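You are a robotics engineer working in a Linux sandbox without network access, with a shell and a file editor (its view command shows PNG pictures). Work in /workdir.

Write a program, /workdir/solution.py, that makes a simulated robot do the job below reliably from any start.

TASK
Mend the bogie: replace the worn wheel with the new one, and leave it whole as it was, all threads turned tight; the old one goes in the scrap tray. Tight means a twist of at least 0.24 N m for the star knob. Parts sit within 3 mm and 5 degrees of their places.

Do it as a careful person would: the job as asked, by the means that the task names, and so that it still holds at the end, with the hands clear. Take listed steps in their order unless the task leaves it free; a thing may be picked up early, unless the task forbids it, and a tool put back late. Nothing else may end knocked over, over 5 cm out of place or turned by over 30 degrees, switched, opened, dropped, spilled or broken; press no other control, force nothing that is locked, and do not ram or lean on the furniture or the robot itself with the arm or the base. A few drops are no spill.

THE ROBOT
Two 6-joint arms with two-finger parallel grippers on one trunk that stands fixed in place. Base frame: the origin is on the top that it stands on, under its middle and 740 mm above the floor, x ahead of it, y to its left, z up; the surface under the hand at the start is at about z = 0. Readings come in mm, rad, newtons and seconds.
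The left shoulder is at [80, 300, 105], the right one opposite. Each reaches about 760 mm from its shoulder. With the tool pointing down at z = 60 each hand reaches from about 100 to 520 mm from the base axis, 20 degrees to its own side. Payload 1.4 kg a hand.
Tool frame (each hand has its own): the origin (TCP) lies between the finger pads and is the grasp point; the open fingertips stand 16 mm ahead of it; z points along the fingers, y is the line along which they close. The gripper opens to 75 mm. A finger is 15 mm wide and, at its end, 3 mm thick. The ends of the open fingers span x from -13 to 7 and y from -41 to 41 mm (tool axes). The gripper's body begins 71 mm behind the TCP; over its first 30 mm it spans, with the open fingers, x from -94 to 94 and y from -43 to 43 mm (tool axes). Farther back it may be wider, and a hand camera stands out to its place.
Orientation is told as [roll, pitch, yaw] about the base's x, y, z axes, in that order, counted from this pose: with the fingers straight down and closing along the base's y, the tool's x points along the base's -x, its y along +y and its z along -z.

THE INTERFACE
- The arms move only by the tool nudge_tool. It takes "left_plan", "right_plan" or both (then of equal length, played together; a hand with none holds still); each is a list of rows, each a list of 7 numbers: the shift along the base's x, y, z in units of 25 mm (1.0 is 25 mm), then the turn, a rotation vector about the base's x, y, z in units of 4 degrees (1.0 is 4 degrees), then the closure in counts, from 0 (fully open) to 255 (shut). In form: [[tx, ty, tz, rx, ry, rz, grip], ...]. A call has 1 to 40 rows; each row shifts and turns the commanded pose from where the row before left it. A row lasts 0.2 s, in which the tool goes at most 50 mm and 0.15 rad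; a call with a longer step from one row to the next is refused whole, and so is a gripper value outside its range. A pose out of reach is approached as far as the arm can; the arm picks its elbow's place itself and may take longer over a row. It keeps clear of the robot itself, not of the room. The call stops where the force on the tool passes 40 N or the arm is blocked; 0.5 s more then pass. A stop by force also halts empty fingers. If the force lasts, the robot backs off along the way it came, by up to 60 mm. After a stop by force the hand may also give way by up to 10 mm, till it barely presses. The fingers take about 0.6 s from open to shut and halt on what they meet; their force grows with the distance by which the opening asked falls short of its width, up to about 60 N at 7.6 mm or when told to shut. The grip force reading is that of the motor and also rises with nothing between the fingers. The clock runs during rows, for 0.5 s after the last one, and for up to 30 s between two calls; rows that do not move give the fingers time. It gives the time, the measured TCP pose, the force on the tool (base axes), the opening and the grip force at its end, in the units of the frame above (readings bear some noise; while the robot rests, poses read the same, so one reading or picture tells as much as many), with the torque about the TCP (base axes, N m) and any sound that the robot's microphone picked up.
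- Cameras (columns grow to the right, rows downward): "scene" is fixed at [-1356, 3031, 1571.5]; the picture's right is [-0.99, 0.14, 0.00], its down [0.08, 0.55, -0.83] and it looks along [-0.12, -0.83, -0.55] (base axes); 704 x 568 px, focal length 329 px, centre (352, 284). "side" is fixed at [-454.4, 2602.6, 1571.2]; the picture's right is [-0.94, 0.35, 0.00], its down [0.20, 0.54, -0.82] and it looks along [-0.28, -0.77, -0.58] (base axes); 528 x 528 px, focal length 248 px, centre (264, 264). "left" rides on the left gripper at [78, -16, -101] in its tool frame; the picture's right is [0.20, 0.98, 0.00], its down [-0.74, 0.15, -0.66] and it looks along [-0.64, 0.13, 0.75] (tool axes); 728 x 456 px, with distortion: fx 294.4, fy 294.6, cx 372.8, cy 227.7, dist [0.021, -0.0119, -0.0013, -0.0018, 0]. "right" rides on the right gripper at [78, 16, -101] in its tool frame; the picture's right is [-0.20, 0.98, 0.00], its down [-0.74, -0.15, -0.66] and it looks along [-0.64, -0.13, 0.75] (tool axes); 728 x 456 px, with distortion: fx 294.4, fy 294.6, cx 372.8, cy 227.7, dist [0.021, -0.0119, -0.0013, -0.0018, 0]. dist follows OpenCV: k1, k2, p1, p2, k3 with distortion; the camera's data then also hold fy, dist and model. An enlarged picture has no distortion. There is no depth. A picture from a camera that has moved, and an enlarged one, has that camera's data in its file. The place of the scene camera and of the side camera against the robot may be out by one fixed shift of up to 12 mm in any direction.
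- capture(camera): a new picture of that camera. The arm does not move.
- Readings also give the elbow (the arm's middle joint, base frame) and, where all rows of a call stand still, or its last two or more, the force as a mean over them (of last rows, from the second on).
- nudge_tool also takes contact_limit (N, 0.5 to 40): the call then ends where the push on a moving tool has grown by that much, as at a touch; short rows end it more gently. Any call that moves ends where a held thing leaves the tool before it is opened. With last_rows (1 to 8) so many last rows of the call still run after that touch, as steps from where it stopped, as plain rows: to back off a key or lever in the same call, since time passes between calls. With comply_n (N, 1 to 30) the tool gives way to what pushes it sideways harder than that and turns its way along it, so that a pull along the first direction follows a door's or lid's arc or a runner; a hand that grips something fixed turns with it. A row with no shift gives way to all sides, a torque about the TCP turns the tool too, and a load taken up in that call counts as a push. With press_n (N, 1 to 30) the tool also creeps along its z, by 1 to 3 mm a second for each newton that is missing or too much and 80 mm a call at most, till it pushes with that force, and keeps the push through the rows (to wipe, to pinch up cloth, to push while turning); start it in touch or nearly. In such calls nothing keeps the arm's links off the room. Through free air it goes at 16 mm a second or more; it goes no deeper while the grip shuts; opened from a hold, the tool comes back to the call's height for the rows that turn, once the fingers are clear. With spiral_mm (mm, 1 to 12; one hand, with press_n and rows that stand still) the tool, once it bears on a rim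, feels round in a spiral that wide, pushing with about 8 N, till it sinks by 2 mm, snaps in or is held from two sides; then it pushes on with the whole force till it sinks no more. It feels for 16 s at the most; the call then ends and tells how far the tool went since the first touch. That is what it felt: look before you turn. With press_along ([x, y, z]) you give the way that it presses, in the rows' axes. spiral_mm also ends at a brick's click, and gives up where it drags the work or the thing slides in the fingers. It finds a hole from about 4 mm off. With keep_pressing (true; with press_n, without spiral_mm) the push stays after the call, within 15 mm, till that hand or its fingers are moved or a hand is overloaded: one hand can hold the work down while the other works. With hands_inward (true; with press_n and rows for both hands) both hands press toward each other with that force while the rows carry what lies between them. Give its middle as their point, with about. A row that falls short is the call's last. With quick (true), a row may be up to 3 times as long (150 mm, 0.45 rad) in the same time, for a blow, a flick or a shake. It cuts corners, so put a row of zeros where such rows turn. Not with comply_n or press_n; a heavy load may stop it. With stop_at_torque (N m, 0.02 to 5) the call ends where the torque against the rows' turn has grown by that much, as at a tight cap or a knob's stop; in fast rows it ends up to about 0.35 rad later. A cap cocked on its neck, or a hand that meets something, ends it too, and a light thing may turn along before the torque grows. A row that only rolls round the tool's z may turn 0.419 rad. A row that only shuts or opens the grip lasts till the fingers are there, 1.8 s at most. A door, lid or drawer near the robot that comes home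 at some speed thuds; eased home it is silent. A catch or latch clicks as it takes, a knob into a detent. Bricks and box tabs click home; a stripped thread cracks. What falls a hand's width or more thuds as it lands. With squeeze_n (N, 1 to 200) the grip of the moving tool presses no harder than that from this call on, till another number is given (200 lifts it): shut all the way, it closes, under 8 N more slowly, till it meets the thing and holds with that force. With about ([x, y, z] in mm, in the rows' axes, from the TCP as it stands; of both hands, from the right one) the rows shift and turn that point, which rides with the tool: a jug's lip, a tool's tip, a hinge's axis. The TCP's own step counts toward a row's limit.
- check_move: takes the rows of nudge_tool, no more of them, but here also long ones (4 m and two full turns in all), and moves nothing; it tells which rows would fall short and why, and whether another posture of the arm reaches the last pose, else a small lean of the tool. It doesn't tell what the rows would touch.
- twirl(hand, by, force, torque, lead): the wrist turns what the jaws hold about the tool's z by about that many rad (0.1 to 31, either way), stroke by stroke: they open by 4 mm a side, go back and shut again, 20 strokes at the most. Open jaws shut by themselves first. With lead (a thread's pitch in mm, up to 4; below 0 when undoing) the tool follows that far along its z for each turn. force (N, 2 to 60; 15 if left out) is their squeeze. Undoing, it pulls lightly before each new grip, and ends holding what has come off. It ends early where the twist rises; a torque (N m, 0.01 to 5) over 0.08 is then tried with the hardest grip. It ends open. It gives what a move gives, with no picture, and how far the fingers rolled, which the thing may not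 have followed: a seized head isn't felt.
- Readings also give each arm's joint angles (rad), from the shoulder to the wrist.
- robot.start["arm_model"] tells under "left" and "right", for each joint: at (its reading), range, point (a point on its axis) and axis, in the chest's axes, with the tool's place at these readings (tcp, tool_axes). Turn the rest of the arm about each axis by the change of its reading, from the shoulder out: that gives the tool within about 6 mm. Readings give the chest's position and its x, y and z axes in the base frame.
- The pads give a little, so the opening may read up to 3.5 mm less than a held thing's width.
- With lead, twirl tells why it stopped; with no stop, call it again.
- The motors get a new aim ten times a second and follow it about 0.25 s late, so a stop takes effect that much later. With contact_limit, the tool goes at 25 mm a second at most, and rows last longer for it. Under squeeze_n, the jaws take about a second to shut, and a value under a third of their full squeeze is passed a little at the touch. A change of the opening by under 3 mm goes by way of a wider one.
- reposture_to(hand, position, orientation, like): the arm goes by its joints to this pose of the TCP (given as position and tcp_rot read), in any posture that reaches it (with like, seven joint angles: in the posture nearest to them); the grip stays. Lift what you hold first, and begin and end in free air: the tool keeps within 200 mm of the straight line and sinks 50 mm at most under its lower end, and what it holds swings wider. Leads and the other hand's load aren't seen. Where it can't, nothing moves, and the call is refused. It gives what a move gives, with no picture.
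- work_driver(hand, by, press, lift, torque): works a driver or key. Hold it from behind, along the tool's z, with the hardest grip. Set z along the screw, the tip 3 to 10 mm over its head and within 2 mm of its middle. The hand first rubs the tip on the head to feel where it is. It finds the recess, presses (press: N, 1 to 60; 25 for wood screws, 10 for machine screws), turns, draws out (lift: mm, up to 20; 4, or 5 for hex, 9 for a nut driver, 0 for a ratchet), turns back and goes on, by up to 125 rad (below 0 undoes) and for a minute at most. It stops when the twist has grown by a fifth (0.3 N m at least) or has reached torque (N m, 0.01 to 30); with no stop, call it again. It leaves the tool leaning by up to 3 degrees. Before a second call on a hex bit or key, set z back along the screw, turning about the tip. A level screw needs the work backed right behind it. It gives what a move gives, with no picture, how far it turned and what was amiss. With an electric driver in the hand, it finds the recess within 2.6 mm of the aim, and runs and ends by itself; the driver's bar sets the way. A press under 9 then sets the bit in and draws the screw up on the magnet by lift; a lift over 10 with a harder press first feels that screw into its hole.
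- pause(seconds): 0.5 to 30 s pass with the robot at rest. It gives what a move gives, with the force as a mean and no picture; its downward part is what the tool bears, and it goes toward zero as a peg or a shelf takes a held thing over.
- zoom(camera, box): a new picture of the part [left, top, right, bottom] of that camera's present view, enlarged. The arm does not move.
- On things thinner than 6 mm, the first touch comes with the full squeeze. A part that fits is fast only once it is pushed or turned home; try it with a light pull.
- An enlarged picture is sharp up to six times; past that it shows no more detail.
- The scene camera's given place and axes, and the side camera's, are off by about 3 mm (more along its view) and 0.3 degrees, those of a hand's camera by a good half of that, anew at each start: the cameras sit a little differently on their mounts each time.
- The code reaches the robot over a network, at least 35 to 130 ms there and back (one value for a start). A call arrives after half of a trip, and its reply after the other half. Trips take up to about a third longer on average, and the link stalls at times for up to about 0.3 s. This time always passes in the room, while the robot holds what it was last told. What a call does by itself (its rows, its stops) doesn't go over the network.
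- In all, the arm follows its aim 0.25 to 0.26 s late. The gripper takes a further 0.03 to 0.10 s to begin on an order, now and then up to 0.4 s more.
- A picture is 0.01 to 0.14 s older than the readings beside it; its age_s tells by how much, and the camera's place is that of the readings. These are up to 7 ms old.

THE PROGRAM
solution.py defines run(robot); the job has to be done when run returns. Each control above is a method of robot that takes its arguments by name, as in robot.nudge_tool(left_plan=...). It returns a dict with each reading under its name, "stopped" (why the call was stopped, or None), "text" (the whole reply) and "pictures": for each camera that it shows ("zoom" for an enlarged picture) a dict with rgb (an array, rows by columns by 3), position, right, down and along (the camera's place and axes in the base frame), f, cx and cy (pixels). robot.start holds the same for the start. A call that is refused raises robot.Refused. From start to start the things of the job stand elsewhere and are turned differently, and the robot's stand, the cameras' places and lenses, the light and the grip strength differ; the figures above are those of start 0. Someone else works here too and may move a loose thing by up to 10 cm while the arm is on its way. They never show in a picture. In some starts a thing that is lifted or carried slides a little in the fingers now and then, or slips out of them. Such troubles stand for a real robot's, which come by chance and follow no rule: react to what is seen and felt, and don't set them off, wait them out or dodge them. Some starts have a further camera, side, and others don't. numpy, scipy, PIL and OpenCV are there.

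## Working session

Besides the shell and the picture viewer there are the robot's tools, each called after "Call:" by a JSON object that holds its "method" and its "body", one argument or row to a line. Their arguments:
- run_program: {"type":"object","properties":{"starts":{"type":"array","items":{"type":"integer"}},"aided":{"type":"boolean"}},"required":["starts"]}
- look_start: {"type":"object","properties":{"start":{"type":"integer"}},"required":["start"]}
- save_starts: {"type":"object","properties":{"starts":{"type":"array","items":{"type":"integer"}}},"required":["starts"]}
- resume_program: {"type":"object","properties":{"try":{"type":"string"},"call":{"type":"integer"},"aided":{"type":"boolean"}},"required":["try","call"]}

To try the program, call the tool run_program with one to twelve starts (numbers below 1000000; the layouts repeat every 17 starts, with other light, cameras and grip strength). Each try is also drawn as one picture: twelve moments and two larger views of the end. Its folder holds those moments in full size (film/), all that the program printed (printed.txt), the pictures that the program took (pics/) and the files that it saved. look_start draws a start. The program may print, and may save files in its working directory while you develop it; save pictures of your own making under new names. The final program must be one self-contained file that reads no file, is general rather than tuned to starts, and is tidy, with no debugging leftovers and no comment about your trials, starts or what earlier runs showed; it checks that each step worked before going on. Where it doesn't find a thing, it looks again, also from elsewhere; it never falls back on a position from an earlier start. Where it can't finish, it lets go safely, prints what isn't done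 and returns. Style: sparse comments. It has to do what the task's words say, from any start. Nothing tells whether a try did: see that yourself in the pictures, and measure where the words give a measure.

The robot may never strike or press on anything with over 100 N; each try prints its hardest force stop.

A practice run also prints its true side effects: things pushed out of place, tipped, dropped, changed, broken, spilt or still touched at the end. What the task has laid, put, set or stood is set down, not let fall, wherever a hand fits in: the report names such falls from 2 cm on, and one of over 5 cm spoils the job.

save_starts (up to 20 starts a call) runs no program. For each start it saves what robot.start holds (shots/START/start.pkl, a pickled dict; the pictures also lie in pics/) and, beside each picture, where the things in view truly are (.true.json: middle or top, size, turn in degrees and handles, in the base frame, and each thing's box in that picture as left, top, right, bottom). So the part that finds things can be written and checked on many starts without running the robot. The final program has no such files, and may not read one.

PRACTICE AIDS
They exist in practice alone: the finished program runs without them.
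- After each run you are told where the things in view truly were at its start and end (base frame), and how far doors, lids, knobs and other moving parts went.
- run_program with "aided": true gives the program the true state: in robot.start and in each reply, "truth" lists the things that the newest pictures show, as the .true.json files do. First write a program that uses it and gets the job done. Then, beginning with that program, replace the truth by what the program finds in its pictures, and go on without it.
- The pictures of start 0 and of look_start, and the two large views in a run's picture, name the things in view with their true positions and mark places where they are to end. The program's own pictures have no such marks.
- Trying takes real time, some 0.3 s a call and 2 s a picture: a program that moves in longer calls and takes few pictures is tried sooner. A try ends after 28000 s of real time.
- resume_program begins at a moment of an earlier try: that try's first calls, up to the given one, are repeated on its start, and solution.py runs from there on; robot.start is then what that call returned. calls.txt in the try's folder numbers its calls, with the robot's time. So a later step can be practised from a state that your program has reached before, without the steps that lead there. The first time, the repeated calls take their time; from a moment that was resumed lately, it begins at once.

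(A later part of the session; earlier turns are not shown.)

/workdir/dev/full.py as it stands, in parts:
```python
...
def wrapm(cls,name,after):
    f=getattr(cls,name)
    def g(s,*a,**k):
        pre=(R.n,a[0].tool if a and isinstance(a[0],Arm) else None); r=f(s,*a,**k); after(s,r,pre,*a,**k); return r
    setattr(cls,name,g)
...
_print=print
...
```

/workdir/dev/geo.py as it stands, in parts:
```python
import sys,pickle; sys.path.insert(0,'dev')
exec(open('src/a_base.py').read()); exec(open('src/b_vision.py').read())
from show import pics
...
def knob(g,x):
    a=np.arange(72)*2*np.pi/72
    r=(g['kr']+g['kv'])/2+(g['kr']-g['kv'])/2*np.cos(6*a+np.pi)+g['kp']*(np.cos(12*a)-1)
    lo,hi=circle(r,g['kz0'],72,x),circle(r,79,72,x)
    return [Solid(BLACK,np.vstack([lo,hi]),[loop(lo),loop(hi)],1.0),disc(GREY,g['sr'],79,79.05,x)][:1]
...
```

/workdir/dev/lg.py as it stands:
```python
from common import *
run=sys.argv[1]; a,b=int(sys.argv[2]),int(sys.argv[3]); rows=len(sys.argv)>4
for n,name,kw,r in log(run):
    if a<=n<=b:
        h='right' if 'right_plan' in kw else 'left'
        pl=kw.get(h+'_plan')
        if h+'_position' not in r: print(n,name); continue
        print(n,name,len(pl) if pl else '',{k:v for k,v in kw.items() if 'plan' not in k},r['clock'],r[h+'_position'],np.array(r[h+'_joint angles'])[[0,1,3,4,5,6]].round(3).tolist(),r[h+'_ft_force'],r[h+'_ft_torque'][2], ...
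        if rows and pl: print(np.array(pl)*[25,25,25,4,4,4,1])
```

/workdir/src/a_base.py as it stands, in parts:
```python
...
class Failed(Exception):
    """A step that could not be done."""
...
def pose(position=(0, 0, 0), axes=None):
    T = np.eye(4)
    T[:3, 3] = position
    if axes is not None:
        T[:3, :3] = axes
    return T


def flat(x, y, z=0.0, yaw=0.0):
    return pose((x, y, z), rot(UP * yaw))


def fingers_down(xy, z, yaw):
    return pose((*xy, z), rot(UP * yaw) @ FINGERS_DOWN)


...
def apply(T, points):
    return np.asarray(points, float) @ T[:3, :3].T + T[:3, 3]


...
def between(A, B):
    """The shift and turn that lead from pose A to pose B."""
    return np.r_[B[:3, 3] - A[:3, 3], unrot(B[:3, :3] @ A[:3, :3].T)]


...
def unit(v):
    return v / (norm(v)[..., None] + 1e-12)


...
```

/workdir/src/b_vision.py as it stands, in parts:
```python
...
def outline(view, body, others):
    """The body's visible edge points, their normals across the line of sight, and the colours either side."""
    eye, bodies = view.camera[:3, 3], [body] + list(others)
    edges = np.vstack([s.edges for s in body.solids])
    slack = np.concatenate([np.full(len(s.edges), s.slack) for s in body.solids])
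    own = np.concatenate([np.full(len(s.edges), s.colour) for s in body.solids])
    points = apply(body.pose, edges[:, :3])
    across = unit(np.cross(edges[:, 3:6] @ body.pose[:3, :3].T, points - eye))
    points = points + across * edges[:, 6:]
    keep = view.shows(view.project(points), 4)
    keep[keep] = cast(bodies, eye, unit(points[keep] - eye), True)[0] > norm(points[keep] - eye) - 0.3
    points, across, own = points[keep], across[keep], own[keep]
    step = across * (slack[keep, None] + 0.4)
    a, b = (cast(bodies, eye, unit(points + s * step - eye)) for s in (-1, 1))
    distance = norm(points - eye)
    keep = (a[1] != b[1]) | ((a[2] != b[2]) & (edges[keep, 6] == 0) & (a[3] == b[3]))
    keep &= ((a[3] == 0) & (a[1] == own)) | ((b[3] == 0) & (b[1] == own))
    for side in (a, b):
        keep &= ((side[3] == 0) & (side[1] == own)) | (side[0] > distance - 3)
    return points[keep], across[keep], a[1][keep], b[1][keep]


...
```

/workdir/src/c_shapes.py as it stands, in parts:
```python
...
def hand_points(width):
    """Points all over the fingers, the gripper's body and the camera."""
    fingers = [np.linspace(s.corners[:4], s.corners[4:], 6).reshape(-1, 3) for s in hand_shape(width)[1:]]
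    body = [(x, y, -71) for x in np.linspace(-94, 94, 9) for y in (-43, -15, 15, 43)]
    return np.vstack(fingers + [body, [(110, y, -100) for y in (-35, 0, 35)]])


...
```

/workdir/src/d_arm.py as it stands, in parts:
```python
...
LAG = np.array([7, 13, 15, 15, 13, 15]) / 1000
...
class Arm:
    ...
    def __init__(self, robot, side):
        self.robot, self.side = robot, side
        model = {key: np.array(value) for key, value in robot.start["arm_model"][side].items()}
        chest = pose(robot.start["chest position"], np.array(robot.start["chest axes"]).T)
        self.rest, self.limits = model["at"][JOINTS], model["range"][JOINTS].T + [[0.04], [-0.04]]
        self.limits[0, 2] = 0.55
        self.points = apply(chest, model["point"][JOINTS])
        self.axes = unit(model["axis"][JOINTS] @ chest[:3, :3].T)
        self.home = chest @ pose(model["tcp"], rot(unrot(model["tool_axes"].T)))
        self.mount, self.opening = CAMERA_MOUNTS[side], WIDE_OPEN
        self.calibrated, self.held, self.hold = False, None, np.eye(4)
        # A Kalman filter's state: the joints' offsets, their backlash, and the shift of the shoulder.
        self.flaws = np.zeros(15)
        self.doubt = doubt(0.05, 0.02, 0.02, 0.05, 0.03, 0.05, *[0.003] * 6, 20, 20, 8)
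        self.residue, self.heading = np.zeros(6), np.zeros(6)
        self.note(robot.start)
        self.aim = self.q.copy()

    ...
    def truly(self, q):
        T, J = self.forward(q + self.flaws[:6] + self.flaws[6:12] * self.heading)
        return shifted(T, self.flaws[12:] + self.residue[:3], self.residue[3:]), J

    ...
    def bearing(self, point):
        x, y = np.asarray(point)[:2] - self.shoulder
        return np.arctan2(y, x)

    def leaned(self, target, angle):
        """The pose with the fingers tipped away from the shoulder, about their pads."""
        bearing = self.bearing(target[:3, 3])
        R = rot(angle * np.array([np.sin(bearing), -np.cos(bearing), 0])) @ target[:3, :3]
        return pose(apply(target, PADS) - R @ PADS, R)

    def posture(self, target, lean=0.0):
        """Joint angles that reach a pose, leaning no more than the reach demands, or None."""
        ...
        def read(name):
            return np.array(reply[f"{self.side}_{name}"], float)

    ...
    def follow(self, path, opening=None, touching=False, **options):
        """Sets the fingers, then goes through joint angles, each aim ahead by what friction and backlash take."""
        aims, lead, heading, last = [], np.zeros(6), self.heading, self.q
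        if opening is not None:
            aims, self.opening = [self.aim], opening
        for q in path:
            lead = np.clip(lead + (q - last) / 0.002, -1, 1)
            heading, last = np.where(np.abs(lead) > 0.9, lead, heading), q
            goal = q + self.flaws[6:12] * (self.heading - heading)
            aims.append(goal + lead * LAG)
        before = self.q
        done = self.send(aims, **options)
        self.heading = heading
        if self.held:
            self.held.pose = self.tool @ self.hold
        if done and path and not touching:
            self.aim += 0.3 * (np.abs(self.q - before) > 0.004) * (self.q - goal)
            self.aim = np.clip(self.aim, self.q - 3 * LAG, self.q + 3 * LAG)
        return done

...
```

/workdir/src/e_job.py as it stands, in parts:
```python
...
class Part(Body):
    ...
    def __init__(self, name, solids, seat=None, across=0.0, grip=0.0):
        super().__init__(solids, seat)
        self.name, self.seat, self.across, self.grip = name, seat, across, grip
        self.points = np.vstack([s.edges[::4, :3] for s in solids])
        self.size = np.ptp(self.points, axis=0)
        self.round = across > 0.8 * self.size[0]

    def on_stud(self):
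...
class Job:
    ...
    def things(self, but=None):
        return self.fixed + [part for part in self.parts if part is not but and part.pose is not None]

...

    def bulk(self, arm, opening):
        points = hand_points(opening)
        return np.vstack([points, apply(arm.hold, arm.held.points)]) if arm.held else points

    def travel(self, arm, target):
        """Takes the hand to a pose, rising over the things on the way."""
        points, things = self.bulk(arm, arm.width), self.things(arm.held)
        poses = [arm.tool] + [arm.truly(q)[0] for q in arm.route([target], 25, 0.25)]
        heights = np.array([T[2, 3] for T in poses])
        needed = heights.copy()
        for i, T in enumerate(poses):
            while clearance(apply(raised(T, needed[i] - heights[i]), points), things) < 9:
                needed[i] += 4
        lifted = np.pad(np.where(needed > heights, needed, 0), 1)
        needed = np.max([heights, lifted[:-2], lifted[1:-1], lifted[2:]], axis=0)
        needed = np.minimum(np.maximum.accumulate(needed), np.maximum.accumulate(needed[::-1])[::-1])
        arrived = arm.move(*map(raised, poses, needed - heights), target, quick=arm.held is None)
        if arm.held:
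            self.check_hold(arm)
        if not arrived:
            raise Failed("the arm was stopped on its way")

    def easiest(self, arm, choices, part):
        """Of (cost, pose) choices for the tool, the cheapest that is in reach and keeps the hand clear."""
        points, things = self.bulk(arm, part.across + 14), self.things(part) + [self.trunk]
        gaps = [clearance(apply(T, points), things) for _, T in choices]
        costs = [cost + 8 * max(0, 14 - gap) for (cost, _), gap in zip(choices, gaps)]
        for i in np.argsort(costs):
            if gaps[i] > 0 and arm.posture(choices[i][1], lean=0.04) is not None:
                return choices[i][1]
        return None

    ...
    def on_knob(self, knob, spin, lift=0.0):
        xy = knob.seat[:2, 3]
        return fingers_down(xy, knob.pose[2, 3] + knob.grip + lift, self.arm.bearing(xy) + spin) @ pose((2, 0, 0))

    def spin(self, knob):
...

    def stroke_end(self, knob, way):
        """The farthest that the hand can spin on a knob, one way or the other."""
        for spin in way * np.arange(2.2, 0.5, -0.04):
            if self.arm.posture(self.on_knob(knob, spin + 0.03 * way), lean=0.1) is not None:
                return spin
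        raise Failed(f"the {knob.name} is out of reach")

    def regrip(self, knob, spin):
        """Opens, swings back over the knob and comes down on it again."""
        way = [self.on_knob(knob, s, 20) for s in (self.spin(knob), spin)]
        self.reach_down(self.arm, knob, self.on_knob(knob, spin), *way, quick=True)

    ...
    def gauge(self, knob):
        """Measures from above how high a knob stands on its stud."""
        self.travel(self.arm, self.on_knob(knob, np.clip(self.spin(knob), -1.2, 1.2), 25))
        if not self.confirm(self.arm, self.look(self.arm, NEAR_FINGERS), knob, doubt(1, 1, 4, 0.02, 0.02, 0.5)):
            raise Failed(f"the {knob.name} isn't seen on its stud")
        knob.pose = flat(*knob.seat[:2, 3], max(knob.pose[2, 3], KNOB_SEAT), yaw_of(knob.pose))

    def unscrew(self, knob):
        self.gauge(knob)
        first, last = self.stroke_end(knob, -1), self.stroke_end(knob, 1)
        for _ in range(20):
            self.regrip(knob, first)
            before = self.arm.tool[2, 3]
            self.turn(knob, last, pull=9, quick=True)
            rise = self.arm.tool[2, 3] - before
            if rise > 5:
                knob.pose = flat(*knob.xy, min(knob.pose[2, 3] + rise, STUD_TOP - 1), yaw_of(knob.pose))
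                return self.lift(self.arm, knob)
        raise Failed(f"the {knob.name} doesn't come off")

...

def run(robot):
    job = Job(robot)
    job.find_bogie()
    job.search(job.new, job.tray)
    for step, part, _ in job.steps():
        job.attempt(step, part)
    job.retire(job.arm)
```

View /workdir/pics/a.png

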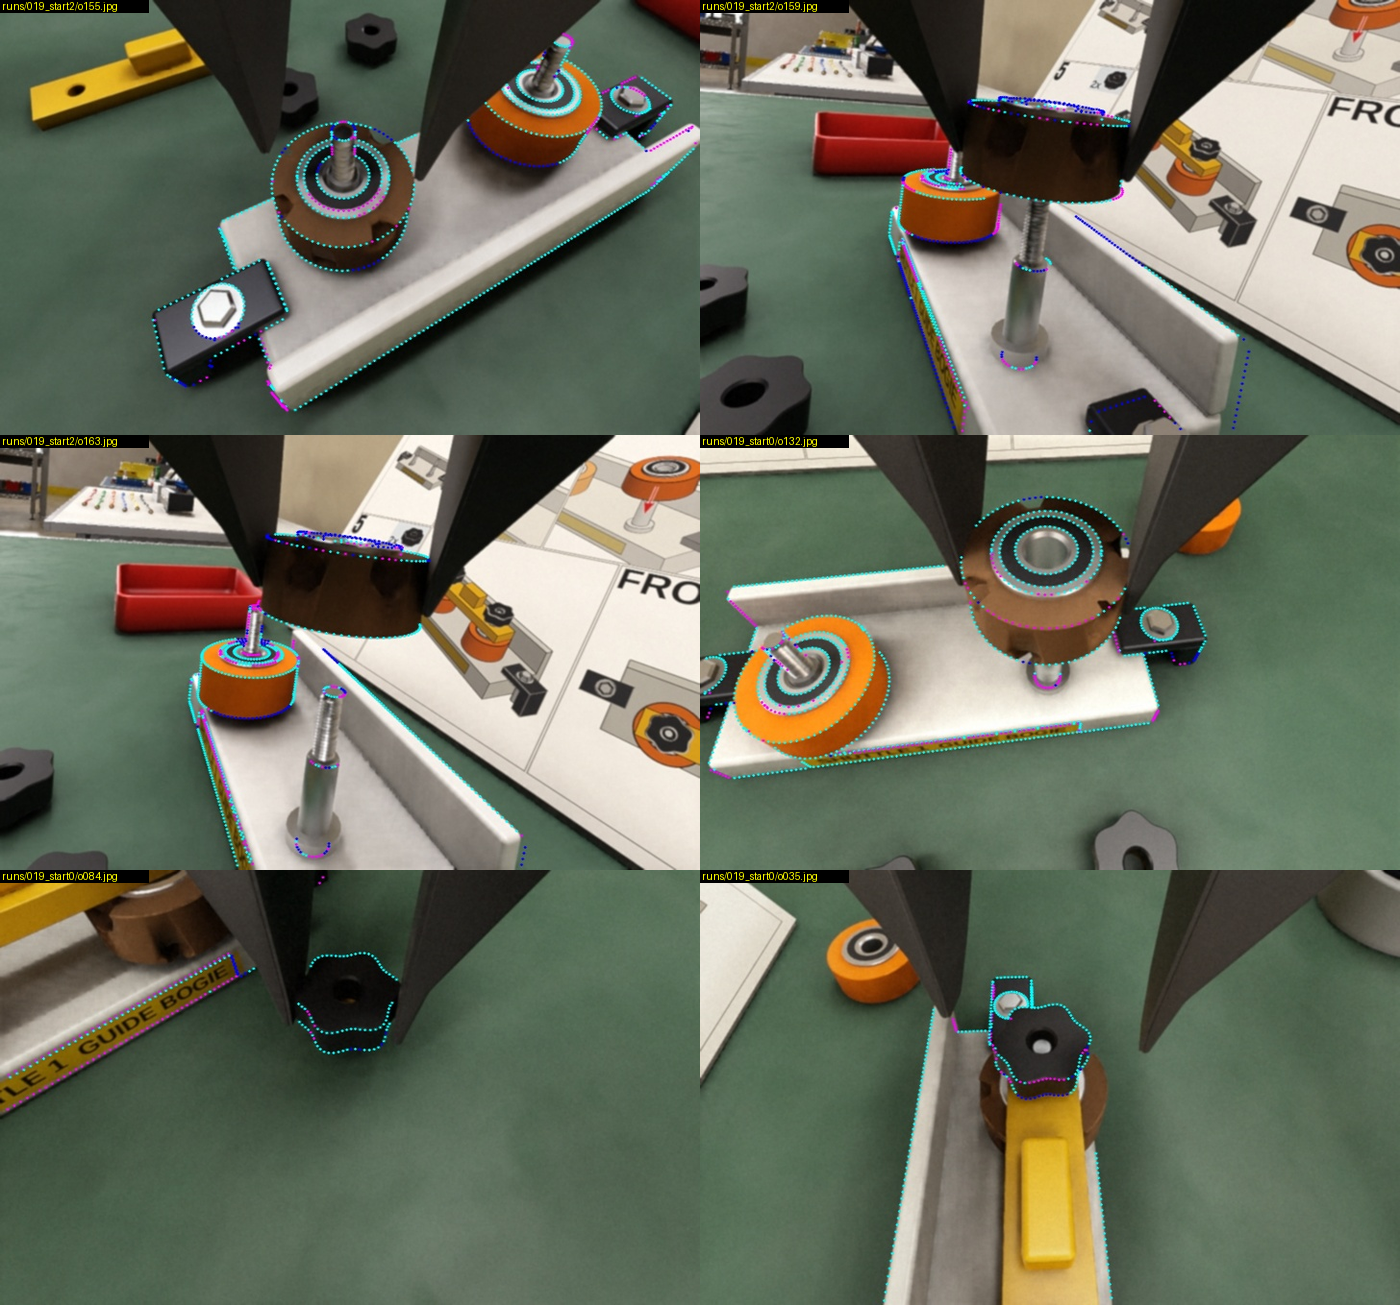

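```bash
cd /workdir && python3 - <<'E'
import re
def sub(f,a,b):
    s=open(f).read(); assert s.count(a)==1,(f,a,s.count(a)); open(f,'w').write(s.replace(a,b))
open('dev/ed.py','w').write('''def sub(f,a,b):
    f='/workdir/'+f; s=open(f).read(); assert s.count(a)==1,(f,a,s.count(a)); open(f,'w').write(s.replace(a,b))
A,V,S,D,J='src/a_base.py','src/b_vision.py','src/c_shapes.py','src/d_arm.py','src/e_job.py'
''')
V,D,J='src/b_vision.py','src/d_arm.py','src/e_job.py'
sub(V,"""    for side in (a, b):
""","""    keep &= ~((a[2] | b[2]) & (a[3] == b[3]) & (np.abs(unit(points - eye) @ body.pose[:3, 2]) < 0.25))
    for side in (a, b):
""")
sub(D,"self.limits[0, 2] = 0.55\n","self.limits[0, 2], self.limits[1, 3] = 0.55, self.limits[1, 3] - 0.03\n")
sub(D,"self.residue, self.heading = np.zeros(6), np.zeros(6)","self.residue, self.heading, self.lag = np.zeros(6), np.zeros(6), LAG")
sub(D,"aims.append(goal + lead * LAG)","aims.append(goal + lead * self.lag)")
sub(D,"""            self.aim += 0.3 * (np.abs(self.q - before) > 0.004) * (self.q - goal)
            self.aim = np.clip(self.aim, self.q - 3 * LAG, self.q + 3 * LAG)
""","""            miss = (np.abs(self.q - before) > 0.004) * np.clip(self.q - goal, -LAG, LAG)
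            self.aim = np.clip(self.aim + 0.2 * miss, self.q - 3 * LAG, self.q + 3 * LAG)
            self.lag = np.clip(self.lag - 0.2 * miss * lead, 0.3 * LAG, 2 * LAG)
""")
sub(J,"        self.round = across > 0.8 * self.size[0]\n","        self.round, self.lean = across > 0.8 * self.size[0], 0.0\n")
sub(J,"""        return fingers_down(xy, knob.pose[2, 3] + knob.grip + lift, self.arm.bearing(xy) + spin) @ pose((2, 0, 0))
""","""        upright = fingers_down(xy, knob.pose[2, 3] + knob.grip + lift, self.arm.bearing(xy)) @ pose((2, 0, 0))
        return flat(*xy, 0, spin) @ flat(*-xy) @ self.arm.leaned(upright, knob.lean)
""")
sub(J,"""    def stroke_end(self, knob, way):
        \"\"\"The farthest that the hand can spin on a knob, one way or the other.\"\"\"
        for spin in way * np.arange(2.2, 0.5, -0.04):
            if self.arm.posture(self.on_knob(knob, spin + 0.03 * way), lean=0.1) is not None:
                return spin
        raise Failed(f"the {knob.name} is out of reach")
""","""    def stroke(self, knob):
        \"\"\"Picks the lean at which the hand can swing round a knob, and gives the ends of that swing.\"\"\"
        spins = np.linspace(-2.3, 2.3, 93)
        for knob.lean in np.arange(0, 0.4, 0.04):
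            reached = np.array([self.arm.posture(self.on_knob(knob, spin, 25)) is not None for spin in spins])
            if reached[np.abs(spins) < 1.2].all():
                return spins[reached][0] + 0.02, spins[reached][-1] - 0.02
        raise Failed(f"the {knob.name} is out of reach")
""")
sub(J,"for s in (self.spin(knob), spin)]","for s in (self.spin(knob), spin, spin, spin)]")
sub(J,"""        self.gauge(knob)
        first, last = self.stroke_end(knob, -1), self.stroke_end(knob, 1)
""","""        first, last = self.stroke(knob)
        self.gauge(knob)
""")
sub(J,"""        self.gauge(knob)
        first, last = self.stroke_end(knob, 1), self.stroke_end(knob, -1)
""","""        last, first = self.stroke(knob)
        self.gauge(knob)
""")
sub(J,"pull=9, quick","pull=11, quick")
sub(J,"points, things = self.bulk(arm, part.across + 14), self.things(part) + [self.trunk]","points, things = hand_points(part.across + 14), self.things(part) + [self.trunk]")
sub(J,"""    def bulk(self, arm, opening):
        points = hand_points(opening)
        return np.vstack([points, apply(arm.hold, arm.held.points)]) if arm.held else points

""","")
sub(J,"""        points, things = self.bulk(arm, arm.width), self.things(arm.held)
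""","""        points, things = hand_points(arm.width), self.things(arm.held)
        if arm.held:
            points = np.vstack([points, apply(arm.hold, arm.held.points)])
""")
sub('dev/full.py',"def run(robot):","""def _fl(s,r,pre,path,opening=None,touching=False,**k):
    if path and not touching:
        with open('lag.txt','a') as f: _print(R.n,s.side[0],'miss',((s.q-path[-1])*1000).round(),'lag',(s.lag*1000).round(),'aim',((s.aim-s.q)*1000).round(),between(s.truly(path[-1])[0],s.tool)[:3].round(1),k,file=f)
wrapm(Arm,'follow',_fl)
def run(robot):""")
E
dev/mk.sh dev/full.py
```

```text
(no output)
```

Call:
{"method": "run_program", "body": {
  "starts": [0,2,3,8],
  "aided": true
}}

```text
start 0: the program ran to its end; ended at 431 s after 239 calls; force stops 0; side effects: none; picture: runs/020_start0/film.png
truly, at the start (base frame, mm): scrap tray top [259.0, 480.0, 4.0], turned -90.0 degrees; leaflet middle [536.0, 202.0, 133.0], turned -93.0 degrees; scrap tray middle [259.0, 480.0, 18.0], turned -90.0 degrees
truly, at the end (base frame, mm): wheel middle [259.0, 248.0, 38.0], turned -90.0 degrees; wheel middle [259.0, 152.0, 38.0], turned 44.0 degrees; wheel guard middle [259.0, 200.0, 65.0], turned -90.0 degrees; star knob middle [180.0, 219.0, 9.0], turned 126.0 degrees; star knob middle [183.0, 130.0, 9.0], turned 157.0 degrees; worn wheel middle [258.0, 480.0, 17.0], turned -31.0 degrees; scrap tray top [259.0, 480.0, 4.0], turned -90.0 degrees; scrap tray middle [259.0, 480.0, 18.0], turned -90.0 degrees; leaflet middle [536.0, 202.0, 133.0], turned -93.0 degrees
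trouble: the new wheel doesn't go down over its stud
trouble: the guard doesn't come to rest over its place
trouble: the guard doesn't go down over its stud
trouble: the guard doesn't go down over its stud
trouble: the guard doesn't go down over its stud
trouble: the guard doesn't go down over its stud
trouble: the guard doesn't go down over its stud
FAILED the guard doesn't go down over its stud 237
real 594 cpu 34

start 2: the program ran to its end; ended at 347 s after 150 calls; force stops 0; side effects: shuttle knob is still touched; picture: runs/020_start2/film.png
truly, at the start (base frame, mm): wheel middle [448.0, 91.0, 38.0], turned 180.0 degrees; wheel middle [25.0, 109.0, 13.0], turned -112.0 degrees; wheel guard middle [400.0, 91.0, 65.0], turned -180.0 degrees; star knob middle [448.0, 91.0, 70.0], turned -180.0 degrees; star knob middle [352.0, 91.0, 70.0], turned -180.0 degrees; worn wheel middle [352.0, 91.0, 38.0], turned 180.0 degrees; scrap tray top [680.0, 91.0, 4.0], turned -180.0 degrees; leaflet middle [427.0, -123.0, 133.0], turned -171.0 degrees; scrap tray middle [680.0, 91.0, 18.0], turned -180.0 degrees
truly, at the end (base frame, mm): wheel middle [448.0, 91.0, 38.0], turned 180.0 degrees; wheel middle [25.0, 109.0, 13.0], turned -112.0 degrees; wheel guard middle [400.0, 91.0, 65.0], turned 180.0 degrees; star knob middle [204.0, 375.0, 134.0], turned -58.0 degrees; star knob middle [359.0, 181.0, 9.0], turned -142.0 degrees; worn wheel middle [352.0, 91.0, 38.0], turned 180.0 degrees; scrap tray top [680.0, 91.0, 4.0], turned -180.0 degrees; leaflet middle [427.0, -123.0, 133.0], turned -171.0 degrees
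trouble: the fingers don't get round the right knob
trouble: the fingers don't get round the right knob
trouble: the fingers don't get round the right knob
trouble: the left knob isn't seen in the fingers
trouble: the left knob isn't seen in the fingers
trouble: the left knob isn't seen in the fingers
trouble: the left knob isn't seen in the fingers
trouble: the left knob isn't seen in the fingers
trouble: the left knob isn't seen in the fingers
FAILED the left knob isn't seen in the fingers 149
real 429 cpu 17

start 3: the program ran to its end; ended at 337 s after 149 calls; force stops 0; side effects: none; picture: runs/020_start3/film.png
truly, at the start (base frame, mm): scrap tray top [309.0, 430.0, 4.0], turned -90.0 degrees; scrap tray middle [309.0, 430.0, 18.0], turned -90.0 degrees; leaflet middle [579.0, 105.0, 133.0], turned -83.0 degrees
truly, at the end (base frame, mm): wheel middle [126.0, -88.0, 13.0], turned -53.0 degrees; wheel guard middle [163.0, 158.0, 13.0], turned -90.0 degrees; worn wheel middle [308.0, 430.0, 17.0], turned -41.0 degrees; scrap tray top [309.0, 430.0, 4.0], turned -90.0 degrees; scrap tray middle [309.0, 430.0, 18.0], turned -90.0 degrees
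trouble: the new wheel isn't seen in the fingers
trouble: the new wheel isn't seen in the fingers
trouble: the new wheel isn't seen in the fingers
trouble: the new wheel isn't seen in the fingers
trouble: the new wheel isn't seen in the fingers
trouble: the new wheel isn't seen in the fingers
FAILED the new wheel isn't seen in the fingers 147
real 449 cpu 24

start 8: the program ran to its end; ended at 733 s after 366 calls; force stops 0; side effects: none; picture: runs/020_start8/film.png
truly, at the start (base frame, mm): wheel middle [394.0, 169.0, 38.0], turned -135.0 degrees; wheel guard middle [360.0, 135.0, 65.0], turned -135.0 degrees; star knob middle [394.0, 169.0, 70.0], turned -135.0 degrees; scrap tray top [558.0, 333.0, 4.0], turned -135.0 degrees; scrap tray middle [558.0, 333.0, 18.0], turned -135.0 degrees; leaflet middle [638.0, 0.0, 133.0], turned -147.0 degrees
truly, at the end (base frame, mm): wheel middle [394.0, 169.0, 38.0], turned -135.0 degrees; wheel middle [61.0, -140.0, 13.0], turned -81.0 degrees; wheel guard middle [360.0, 135.0, 65.0], turned -135.0 degrees; star knob middle [368.0, 250.0, 9.0], turned -27.0 degrees; star knob middle [254.0, 140.0, 9.0], turned -93.0 degrees; worn wheel middle [326.0, 101.0, 38.0], turned -135.0 degrees; scrap tray top [558.0, 333.0, 4.0], turned -135.0 degrees; scrap tray middle [558.0, 333.0, 18.0], turned -135.0 degrees; leaflet middle [638.0, 0.0, 133.0], turned -147.0 degrees
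  [125] nudge_tool stopped in row 6 (left hand): the held thing left the tool; the commanded pose is now the measured one stopped in row 6 (left hand): the held thing left the tool; the commanded pose is now the measured one
trouble: the guard isn't in the fingers
trouble: the guard isn't to be found
trouble: the guard isn't to be found
trouble: the guard isn't to be found
trouble: the guard isn't to be found
trouble: the guard isn't to be found
FAILED the guard isn't to be found 365
real 870 cpu 69
```

```bash
cd /workdir && export OMP_NUM_THREADS=1; sed -n '/STEP put the worn/,$p' runs/020_start0/trace.txt | cut -c1-200 | head -80; awk 'NR%4==0' runs/020_start0/lag.txt | cut -c1-200 | head -40
```

```text
90 STEP put the worn wheel in the scrap tray
92 look l True 0.78 [ 0.2 -1.5  0.1 -0.1 -0.1 -0.2]
92   confirm worn wheel True (0.72, 0.81, 1) [254.4 151.5  24.7] yaw -90.1 tilt 0.1 [([259.0, 152.0, 38.0], -90.0, 0)]
96 look l True 0.8 [ 0.9  1.1  0.2 -0.  -0.1  0.2]
96   confirm worn wheel True (0.82, 0.91, 1) [253.4 151.9  84.1] yaw -90.3 tilt 1.8 [([258.0, 152.0, 97.0], -90.0, 1)]
98 look l False 0.0 [-0.6 -0.2  0.1  0.   0.1 -0.1]
98   confirm scrap tray True (0.76, 0.85, 1) [269.8 481.    1. ] yaw 87.3 tilt 0.6 [([259.0, 480.0, 18.0], -90.0, 0)]
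100 look l False 0.0 [0. 0. 0. 0. 0. 0.]
100   confirm worn wheel True (0.65, 0.87, 1) [269.9 481.5  14.8] yaw -31.0 tilt 0.4 [([258.0, 481.0, 28.0], -31.0, 1)]
103 look l False 0.0 [0. 0. 0. 0. 0. 0.]
103   confirm worn wheel True (0.61, 0.81, 1) [269.9 480.9   4.1] yaw -30.4 tilt 0.6 [([258.0, 480.0, 17.0], -31.0, 0)]
103 STEP fit the new wheel
105 look l True 0.96 [ 0.8  0.1  0.2 -0.  -0.  -0. ]
105   confirm new wheel True (0.66, 0.75, 1) [348.3  38.4   0.7] yaw 35.3 tilt 0.1 [([358.0, 46.0, 13.0], 29.0, 0)]
109 look l True 0.81 [-0.4 -0.7 -0.1 -0.  -0.   0.1]
109   confirm new wheel True (0.8, 0.89, 1) [348.9  38.4  15.3] yaw 34.9 tilt 0.6 [([359.0, 45.0, 26.0], 29.0, 0)]
117   settle True 7 [-0.  -0.5  1.7  0.5  0.8 -0. ]
118 look l True 0.8 [-0.5 -0.5 -0.2 -0.1  0.1 -0.1]
118   confirm new wheel True (0.86, 0.93, 1) [253.8 150.7  83.5] yaw 49.5 tilt 1.0 [([258.0, 151.0, 97.0], 44.0, 0)]
122   settle True 4 [ 0.4 -0.8  1.   0.8  0.7 -0.1]
123 look l True 0.8 [-0.   0.2 -0.1 -0.   0.   0.1]
123   confirm new wheel True (0.85, 0.93, 1) [254.4 151.5  83.4] yaw 49.5 tilt 1.0 [([259.0, 152.0, 97.0], 45.0, 1)]
125 PRINT trouble: the new wheel doesn't go down over its stud
127 look l True 0.79 [ 0.3  0.5  0.7  0.2 -0.1  0. ]
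127   confirm new wheel True (0.86, 0.93, 1) [253.4 152.4  86.2] yaw 48.8 tilt 1.1 [([258.0, 153.0, 100.0], 45.0, 1)]
129   settle True 1 [ 0.2 -0.2 -0.   0.1 -0.1 -0.1]
130 look l True 0.79 [ 0.1  0.3 -0.7  0.  -0.  -0. ]
130   confirm new wheel True (0.87, 0.94, 1) [254.7 151.9  81.8] yaw 47.7 tilt 0.2 [([259.0, 152.0, 95.0], 44.0, 1)]
134 look l True 0.8 [-0.6 -0.   0.4  0.   0.2 -0. ]
134   confirm new wheel True (0.73, 0.86, 1) [254.5 151.7  24.6] yaw 48.1 tilt 0.2 [([259.0, 152.0, 38.0], 44.0, 0)]
134 STEP fit the guard
136 look l True 0.96 [ 0.1  0.5 -0.5 -0.1 -0.   0.1]
136   confirm guard True (0.96, 0.99, 1) [107.5 149.6   0. ] yaw -93.1 tilt 0.4 [([114.0, 143.0, 13.0], -90.0, 0)]
138   settle True 1 [-0.5  0.  -1.2  0.2  0.2  0.2]
141 look l False 0.0 [ 0.2 -0.3  0.3 -0.  -0.1 -0.1]
141   confirm guard True (0.96, 1.0, 1) [107.7 151.1  15.5] yaw -92.7 tilt 0.6 [([112.0, 145.0, 28.0], -90.0, 0)]
150   settle False 8 [ 0.8  0.5 -0.1  0.2  0.3  0. ]
151 look l True 0.79 [ 0.6 -0.2 -0.1  0.  -0.1 -0. ]
151   confirm guard True (0.94, 0.97, 1) [258.2 199.9  82.1] yaw -92.6 tilt 0.6 [([260.0, 201.0, 96.0], -90.0, 1)]
159   settle False 8 [ 1.2  0.1 -0.2  0.5  0.1  0. ]
160 look l True 0.8 [-0.9  0.4  0.2  0.1  0.1 -0.1]
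160   confirm guard True (0.95, 0.99, 1) [256.8 201.1  82.9] yaw -93.4 tilt 0.4 [([259.0, 201.0, 96.0], -91.0, 1)]
164   settle True 4 [ 0.1  0.3  0.6 -0.5 -0.1  0.2]
165 look l True 0.79 [ 1.2 -0.2 -0.3 -0.1 -0.2 -0. ]
165   confirm guard True (0.95, 0.99, 1) [258.4 199.   82.4] yaw -92.0 tilt 0.6 [([260.0, 200.0, 96.0], -90.0, 1)]
173   settle False 8 [0.2 0.6 0.2 0.6 0.3 0. ]
174 look l True 0.8 [-0.2 -0.3  0.2 -0.  -0.   0. ]
174   confirm guard True (0.93, 0.97, 1) [256.5 200.9  83.4] yaw -93.4 tilt 0.6 [([259.0, 201.0, 96.0], -91.0, 1)]
177   settle True 3 [ 0.3  0.6  0.9 -0.7 -0.2  0. ]
178 look l True 0.79 [-0.3  0.3 -0.   0.   0.1  0.1]
178   confirm guard True (0.93, 0.96, 1) [256.9 199.6  82.9] yaw -92.0 tilt 0.7 [([259.0, 201.0, 96.0], -90.0, 1)]
178 PRINT trouble: the guard doesn't come to rest over its place
180 look l True 0.8 [ 0.4 -0.2  0.4 -0.1 -0.1  0.1]
180   confirm guard True (0.94, 0.97, 1) [256.9 199.6  99. ] yaw -92.1 tilt 0.7 [([259.0, 201.0, 112.0], -90.0, 1)]
189   settle False 8 [ 0.5  0.2 -0.5  0.4  0.3 -0.1]
190 look l True 0.79 [ 0.2 -0.1 -0.3  0.  -0.1 -0.1]
190   confirm guard True (0.92, 0.96, 1) [257.3 200.6  82. ] yaw -93.5 tilt 0.7 [([259.0, 201.0, 95.0], -91.0, 1)]
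192   settle True 2 [ 0.2  0.8 -0.7 -0.7 -0.1  0.1]
193 look l True 0.8 [ 0.2  0.   0.2  0.1 -0.  -0.1]
193   confirm guard True (0.85, 0.89, 1) [257.4 199.4  81.6] yaw -92.0 tilt 0.9 [([259.0, 201.0, 95.0], -90.0, 1)]
201   settle False 8 [ 0.7  0.1 -0.8  0.9 -0.1 -0.1]
202 look l True 0.8 [-1.   0.1  0.   0.   0.2 -0.1]
202   confirm guard True (0.85, 0.88, 1) [256.5 200.2  81.6] yaw -92.7 tilt 1.4 [([258.0, 202.0, 95.0], -91.0, 1)]
203 PRINT trouble: the guard doesn't go down over its stud
205 look l True 0.8 [ 0.9  0.3 -0.  -0.  -0.1  0.2]
205   confirm guard True (0.85, 0.88, 1) [254.3 201.2  84.8] yaw -92.8 tilt 1.5 [([256.0, 202.0, 98.0], -91.0, 2)]
210   settle True 4 [ 0.   0.2  2.8  0.5 -0.1  0.1]
211 look l True 0.8 [-0.6 -0.4  0.1  0.   0.1 -0.3]
211   confirm guard True (0.93, 0.97, 1) [256.1 200.   85.5] yaw -93.4 tilt 0.1 [([258.0, 201.0, 99.0], -91.0, 1)]
212 PRINT trouble: the guard doesn't go down over its stud
214 look l True 0.8 [ 0.4  0.3  0.  -0.1 -0.   0.2]
214   confirm guard True (0.93, 0.96, 1) [256.  200.1  89. ] yaw -93.4 tilt 0.2 [([258.0, 201.0, 102.0], -91.0, 1)]
217   settle True 2 [-0.   0.5  1.1 -0.1  0.2  0. ]
218 look l True 0.8 [-0.1 -0.5 -0.2 -0.  -0.1 -0. ]
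218   confirm guard True (0.95, 0.98, 1) [256.6 199.5  83.3] yaw -92.8 tilt 0.1 [([258.0, 201.0, 97.0], -91.0, 1)]
219 PRINT trouble: the guard doesn't go down over its stud
221 look l True 0.8 [0.2 0.3 0.1 0.1 0.  0. ]
221   confirm guard True (0.95, 0.98, 1) [255.3 200.1  87.9] yaw -92.8 tilt 0.7 [([257.0, 201.0, 101.0], -91.0, 2)]
225   settle True 3 [ 0.3  0.3 -0.8  0.1  0.2 -0.1]
226 look l True 0.8 [-0.1 -0.2 -0.1  0.   0.  -0.2]
6 l miss [-7.  4.  4. -3. -2. -5.] lag [10. 10. 18. 15. 12. 15.] aim [ 14.   8. -21. -13.  -6. -12.] [ 1.5  0.1 -1.4] {}
14 l miss [ -1.   2.   1.   4.  -5. -10.] lag [ 9. 11. 16. 13. 11. 16.] aim [  9.   9. -16. -15.  -8. -10.] [-1.1 -0.  -0.2] {}
23 l miss [  3.  -6.   8. -12.   2.   6.] lag [10. 11. 16. 15. 11. 15.] aim [-11.  -7. -21.  22. -13.  14.] [ 1.2 -0.7 -0.5] {'quick': True}
31 l miss [ 1.  2. -6.  3. -2.  5.] lag [ 9. 11. 16. 19.  9. 17.] aim [-11.   8.  23. -23.  -8. -20.] [ 0.1 -0.9  1. ] {'quick': True}
39 l miss [-1. -0.  5. -6.  0. -2.] lag [11. 12. 15. 18.  9. 17.] aim [-11.  12.  13. -17.  -9. -17.] [ 0.2  0.1 -1.2] {'quick': True}
47 l miss [ 4.  8. -7.  1.  0.  1.] lag [10. 12. 17. 18.  9. 18.] aim [  8.   7.  21. -19.  -8. -18.] [ 0.2 -1.7 -0.3] {'quick': False}
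56 l miss [ 1. -2.  0.  4.  1. -1.] lag [10. 13. 16. 17.  9. 17.] aim [-12.  14.  17. -22.  -9. -18.] [-0.9  0.4  0.3] {'quick': True}
64 l miss [ -9.  -5.  -4.   3.  -2. -14.] lag [ 8. 13. 19. 20.  8. 16.] aim [ -4.  16.  21. -24.   1.  -8.] [1.1 1.1 1.8] {'quick': True}
72 l miss [-1. -1. -6. 14. -1.  3.] lag [ 8. 12. 17. 17.  8. 15.] aim [  1.  -9. -13.   9.   1.  -3.] [-1.8  0.3  1.6] {}
82 l miss [ -0.   6. -11.   6.   4.   5.] lag [ 8.  9. 17. 16.  8. 15.] aim [ -8.   5.  24. -22. -12.  12.] [ 1.6 -0.1  1.2] {}
89 l miss [ 3. -0. -2.  6.  2. -1.] lag [ 6. 10. 16. 16.  9. 14.] aim [ -3. -11. -16.  14.  -2.   1.] [-0.6  0.8  0.6] {}
95 l miss [ 1. 10.  4.  3. -0. -2.] lag [ 7. 12. 17. 15.  9. 15.] aim [ -1. -19. -20.  15.   0.   2.] [-1.5  0.9 -3. ] {}
104 l miss [ 4. -9. -2.  2. -6. -1.] lag [ 6. 14. 17. 13.  6. 15.] aim [  5.  20. -16.  11.  -3. -16.] [-1.5 -2.3  3.9] {'quick': True}
110 l miss [ 0. 17. -2. -5. -4. -1.] lag [ 7. 17. 16. 14.  6. 15.] aim [ -8. -27.  18. -12.  10.  18.] [ 1.1 -1.6 -3.7] {'quick': False}
114 l miss [ 1.  1. -1. -1. -4. -1.] lag [ 7. 17. 16. 14.  6. 15.] aim [-1. -1.  1. 14. 10. -2.] [-0.2 -0.8 -0. ] {}
119 l miss [ 0.  1. -1. -1. -5. -3.] lag [ 7. 17. 16. 14.  6. 16.] aim [-0. -1.  1.  7. 11. 18.] [-0.2 -0.9 -0.1] {}
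126 l miss [-2. 13. -8.  2. -3. -2.] lag [ 7. 20. 15. 14.  6. 16.] aim [  2. -29. -10.  15.   3.   2.] [ 1.5 -0.9 -1.3] {}
135 l miss [  2. -14.  -0.   6.  -2.   6.] lag [ 7. 18. 15. 16.  6. 16.] aim [  6.  -9.  16. -21.  -5.  14.] [-0.9  0.1  2.3] {'quick': True}
140 l miss [-1. -5.  7.  2.  0. -3.] lag [ 6. 16. 16. 18.  6. 16.] aim [  0. -14. -21.  19.  -0.   2.] [-1.2  2.4 -0.8] {}
145 l miss [ 1.  1. -1. -5.  4. -1.] lag [ 6. 14. 14. 17.  6. 15.] aim [ -1.  -1.   1.  22. -10.  -2.] [ 1.5 -0.2 -0.4] {}
149 l miss [ 0. -0.  0. -2.  4. -1.] lag [ 6. 14. 14. 17.  6. 15.] aim [ -0.   0.  -0.  11. -10.  -1.] [ 0.7  0.4 -0.2] {}
154 l miss [ 0. -1.  1.  3.  4.  0.] lag [ 6. 14. 14. 16.  6. 15.] aim [ -0.   1.  -1.  13. -10.  -3.] [-0.7  1.   0.1] {}
158 l miss [ 1. -1.  0.  1.  6.  1.] lag [ 6. 14. 14. 16.  6. 15.] aim [ -1.   1.  -0.   9. -12.  -4.] [0.1 0.8 0. ] {}
163 l miss [ 1. -1.  1.  1.  4.  4.] lag [ 6. 14. 14. 16.  6. 15.] aim [ -1.   1.  -1.  -8. -10.  13.] [-0.3  0.5 -0. ] {}
168 l miss [-2.  1.  0. -4.  3. -0.] lag [ 6. 14. 14. 16.  6. 16.] aim [  2.  -1.  -0. -16.  -9.   7.] [ 1.1  0.5 -0.5] {}
172 l miss [ 1. -0. -0. -1.  5. -0.] lag [ 6. 14. 14. 16.  6. 16.] aim [ -1.   0.   0.  -9. -11. -10.] [ 0.4  0.6 -0.1] {}
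177 l miss [-0. -1.  1. -1.  1. -0.] lag [ 6. 14. 14. 16.  6. 17.] aim [  0.   1.  -1. -14.  -7. -10.] [ 0.3  0.2 -0.1] {}
183 l miss [ 1.  0. -0.  1.  4. -2.] lag [ 6. 14. 16. 15.  6. 17.] aim [ -1.  -0.   0.  13. -10.  19.] [0.1 0.6 0. ] {}
187 l miss [ 0.  0.  0. -1.  2. -1.] lag [ 6. 14. 16. 15.  6. 17.] aim [ 0.  0.  0.  5. -8.  8.] [ 0.3  0.3 -0.1] {}
192 l miss [ 0. -1.  2. -2.  3.  2.] lag [ 6. 14. 16. 15.  6. 17.] aim [-0.  1. -2. 10. -9. 16.] [ 0.2  0.3 -0.3] {}
197 l miss [ 0.  1. -0. -2.  4. -1.] lag [ 6. 14. 16. 15.  6. 18.] aim [ -0.  -1.   0.  -6. -10.   1.] [ 0.8  0.4 -0.3] {}
201 l miss [ 1.  1. -0. -2.  5. -2.] lag [ 6. 14. 16. 15.  6. 18.] aim [ -1.  -1.   0.  -2. -11. -18.] [ 0.7  0.5 -0.3] {}
208 l miss [ 0.  0. -0.  1.  1. -1.] lag [ 7. 14. 19. 15.  8. 19.] aim [-0. -0.  0. 16. -7. 10.] [-0.   0.2  0. ] {}
215 l miss [ 1.  1. -3. -2. -0.  5.] lag [ 7. 14. 17. 15.  8. 18.] aim [  2.  -3.  20. -15.  10.  16.] [ 0.9 -0.9  0.3] {'quick': False}
222 l miss [-1.  7.  3. -1.  1. -0.] lag [ 6. 14. 17. 16.  8. 18.] aim [ -4. -20.  16. -16.  -6. -17.] [-0.3  0.5 -2.1] {'quick': False}
228 l miss [-1.  2.  6. -1. -0. -0.] lag [ 6. 14. 19. 17.  8. 17.] aim [  1. -16. -23.  19.   0.  -0.] [-1.1  0.7 -1.7] {}
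233 l miss [-0.  1. -1.  3.  1. -4.] lag [ 6. 14. 18. 16.  9. 16.] aim [  0.  -1.   1.  13. -10. -14.] [-0.4  0.6  0. ] {}
```

```bash
cd /workdir && export OMP_NUM_THREADS=1; sed -n '/STEP take off the guard/,$p' runs/020_start8/trace.txt | cut -c1-200 | head -12; python3 dev/lg.py 020_start8 122 127; echo; sed -n '/STEP fit the new/,$p' runs/020_start3/trace.txt | cut -c1-200 | head -24; echo; grep -B2 -A1 trouble runs/020_start2/trace.txt | cut -c1-200 | head -36
```

```text
119 STEP take off the guard
122 look l True 0.8 [ 0.8 -1.3 -0.1 -0.1 -0.2  0.2]
122   confirm guard True (0.95, 0.97, 1) [356.3 134.9  52. ] yaw -136.7 tilt 0.2 [([360.0, 135.0, 65.0], -135.0, 0)]
125 PRINT   [125] nudge_tool stopped in row 6 (left hand): the held thing left the tool; the commanded pose is now the measured one stopped in row 6 (left hand): the held thing left the tool; the comm
125 PRINT trouble: the guard isn't in the fingers
127 look l True 0.7 [ 0.1  0.3 -0.1  0.   0.  -0. ]
127   find guard False (0.0, 0.0, 0) [356.3 134.8  84.3] yaw -136.8 tilt 0.1 [([360.0, 135.0, 65.0], -135.0, 0)]
129 look l True 0.6 [-1.6 -0.   0.5 -0.   0.1 -0.4]
129   find guard False (0.0, 0.0, 1) [356.3 134.8  84.3] yaw -136.8 tilt 0.1 [([360.0, 135.0, 65.0], -135.0, 0)]
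131 look l True 0.61 [-0.  -0.1 -0.4  0.1  0.   0.1]
131   find guard False (0.0, 0.0, 1) [356.3 134.8  84.3] yaw -136.8 tilt 0.1 [([360.0, 135.0, 65.0], -135.0, 0)]
133 look l True 0.86 [ 0.2  0.5 -0.  -0.   0.   0.2]
122 zoom
123 nudge_tool 5 {} 324.8 [362.3, 141.1, 82.6] [0.534, 0.478, 1.408, 1.297, 1.597, -0.297] [1.9, -2.6, 1.4] 0.01 46.0 
124 nudge_tool 2 {} 326.0 [363.0, 140.3, 82.4] [0.538, 0.478, 1.408, 1.293, 1.6, -0.298] [2.1, -0.4, 1.1] -0.03 31.3 
125 nudge_tool 6 {} 328.2 [362.7, 140.4, 115.1] [0.538, 0.48, 1.278, 1.426, 1.6, -0.298] [-0.1, -0.1, 0.1] 0.0 0.0 stopped in row 6 (left hand): the held thing left the tool; the commanded pose is now the measured one
126 nudge_tool 3 {} 329.8 [362.5, 140.7, 115.3] [0.538, 0.48, 1.276, 1.428, 1.6, -0.3] [-1.7, 0.9, -0.7] -0.03 47.9 
127 capture

110 STEP fit the new wheel
115 look r True 0.76 [13.8 -6.1  0.9 -1.3  0.5  0.5]
117 look r True 0.84 [ 0.1  0.5 -2.3 -0.3 -0.1  0.5]
119 look r True 0.79 [-0.1 -1.7  0.3  0.3 -0.  -0.3]
121 look r False 0.0 [ 0.   0.3 -0.1 -0.   0.   0.1]
121   confirm new wheel True (0.73, 0.85, 1) [ 160.1 -156.1    0.7] yaw -74.5 tilt 0.6 [([145.0, -151.0, 13.0], -65.0, 0)]
125 look r False 0.0 [0. 0. 0. 0. 0. 0.]
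125   confirm new wheel True (0.68, 0.81, 1) [ 160.1 -156.1   17.4] yaw -74.4 tilt 0.5 [([146.0, -152.0, 29.0], -65.0, 0)]
127 look r False 0.0 [0. 0. 0. 0. 0. 0.]
127   confirm new wheel True (0.47, 0.6, 1) [141.  -88.3  12.2] yaw -62.9 tilt 0.5 [([127.0, -87.0, 23.0], -53.0, 1)]
130 look r False 0.0 [0. 0. 0. 0. 0. 0.]
130   confirm new wheel True (0.66, 0.8, 1) [140.2 -92.3   2.4] yaw -63.1 tilt 0.2 [([126.0, -90.0, 13.0], -53.0, 0)]
133 look l False 0.0 [0. 0. 0. 0. 0. 0.]
133   confirm new wheel True (0.72, 0.85, 1) [142.8 -98.1   2. ] yaw -63.7 tilt 0.4 [([126.0, -90.0, 13.0], -53.0, 0)]
137 look l False 0.0 [0. 0. 0. 0. 0. 0.]
137   confirm new wheel False (0.27, 0.36, 1) [141.9 -96.8  11.6] yaw -63.8 tilt 0.3 [([126.0, -88.0, 23.0], -53.0, 1)]
137 PRINT trouble: the new wheel isn't seen in the fingers
139 look l False 0.0 [0. 0. 0. 0. 0. 0.]
139   confirm new wheel False (0.26, 0.36, 1) [142.  -96.7  25.8] yaw -63.8 tilt 0.6 [([126.0, -88.0, 37.0], -53.0, 1)]
139 PRINT trouble: the new wheel isn't seen in the fingers
141 look l False 0.0 [0. 0. 0. 0. 0. 0.]
141   confirm new wheel False (0.27, 0.36, 1) [142.2 -96.6  39.5] yaw -63.7 tilt 0.7 [([126.0, -89.0, 51.0], -53.0, 1)]
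141 PRINT trouble: the new wheel isn't seen in the fingers
143 look l False 0.0 [0. 0. 0. 0. 0. 0.]

28   confirm right knob True (0.61, 0.72, 1) [354.4  90.   61.5] yaw -180.0 tilt 0.1 [([352.0, 91.0, 70.0], -180.0, 0)]
37   settle False 8 [ 0.6 -0.1 -2.7  0.2  0.5 -0. ]
37 PRINT trouble: the fingers don't get round the right knob
40 look l True 0.79 [ 0.2  0.3 -0.2  0.1 -0.2 -0. ]
--
42 turn True 70.3 over 0.82 spin 2.06 [ 0.6  0.4 -2.5  1.2  0.5 -0. ] [-4.3  1.4 -5.8] -0.07 32.6 [([352.0, 91.0, 71.0], 57.0, 0)]
51   settle False 8 [ 0.3  0.3 -4.3  0.5  0.5  0.1]
51 PRINT trouble: the fingers don't get round the right knob
54 look l True 0.79 [ 0.2  0.2  0.2  0.1 -0.  -0. ]
54   confirm right knob True (0.76, 0.89, 1) [354.5  90.2  62.6] yaw 57.5 tilt 0.2 [([352.0, 91.0, 71.0], 57.0, 0)]
63   settle False 8 [-0.3 -0.1 -4.2  0.6  0.4 -0.1]
63 PRINT trouble: the fingers don't get round the right knob
66 look l True 0.79 [-0.1  0.2 -0.2  0.   0.   0. ]
--
139 look l True 0.75 [ 1.8 -0.5 -0.4 -0.3 -0.1 -0.2]
139   confirm left knob False (0.34, 0.36, 1) [453.2  86.9  88.9] yaw -43.6 tilt 1.5 [([449.0, 85.0, 111.0], -47.0, 1)]
139 PRINT trouble: the left knob isn't seen in the fingers
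141 look l True 0.72 [-0.2  0.2  0.1 -0.   0.   0. ]
141   confirm left knob False (0.33, 0.35, 1) [452.7  85.2 102.9] yaw -43.8 tilt 3.3 [([447.0, 84.0, 125.0], -47.0, 3)]
141 PRINT trouble: the left knob isn't seen in the fingers
143 look l True 0.67 [-0.8  0.5 -0.5  0.1  0.2  0. ]
143   confirm left knob False (0.32, 0.34, 1) [448.   87.1 114.9] yaw -43.8 tilt 4.5 [([442.0, 86.0, 137.0], -47.0, 4)]
143 PRINT trouble: the left knob isn't seen in the fingers
145 look l True 0.68 [ 0.2 -0.9  0.5 -0.2 -0.1 -0.1]
145   confirm left knob False (0.33, 0.35, 1) [446.7  87.2 132.4] yaw -43.8 tilt 7.1 [([441.0, 86.0, 154.0], -48.0, 6)]
145 PRINT trouble: the left knob isn't seen in the fingers
147 look l True 0.65 [-0.1 -0.2  0.   0.  -0.   0.1]
147   confirm left knob False (0.31, 0.33, 1) [443.5  87.1 147.1] yaw -43.8 tilt 9.2 [([436.0, 87.0, 169.0], -48.0, 9)]
147 PRINT trouble: the left knob isn't seen in the fingers
149 look l True 0.65 [-0.1  0.1 -0.3  0.1  0.   0. ]
149   confirm left knob False (0.28, 0.29, 1) [440.8  88.  162.9] yaw -43.8 tilt 11.5 [([433.0, 88.0, 185.0], -48.0, 11)]
149 PRINT trouble: the left knob isn't seen in the fingers
149 PRINT FAILED the left knob isn't seen in the fingers 149
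```

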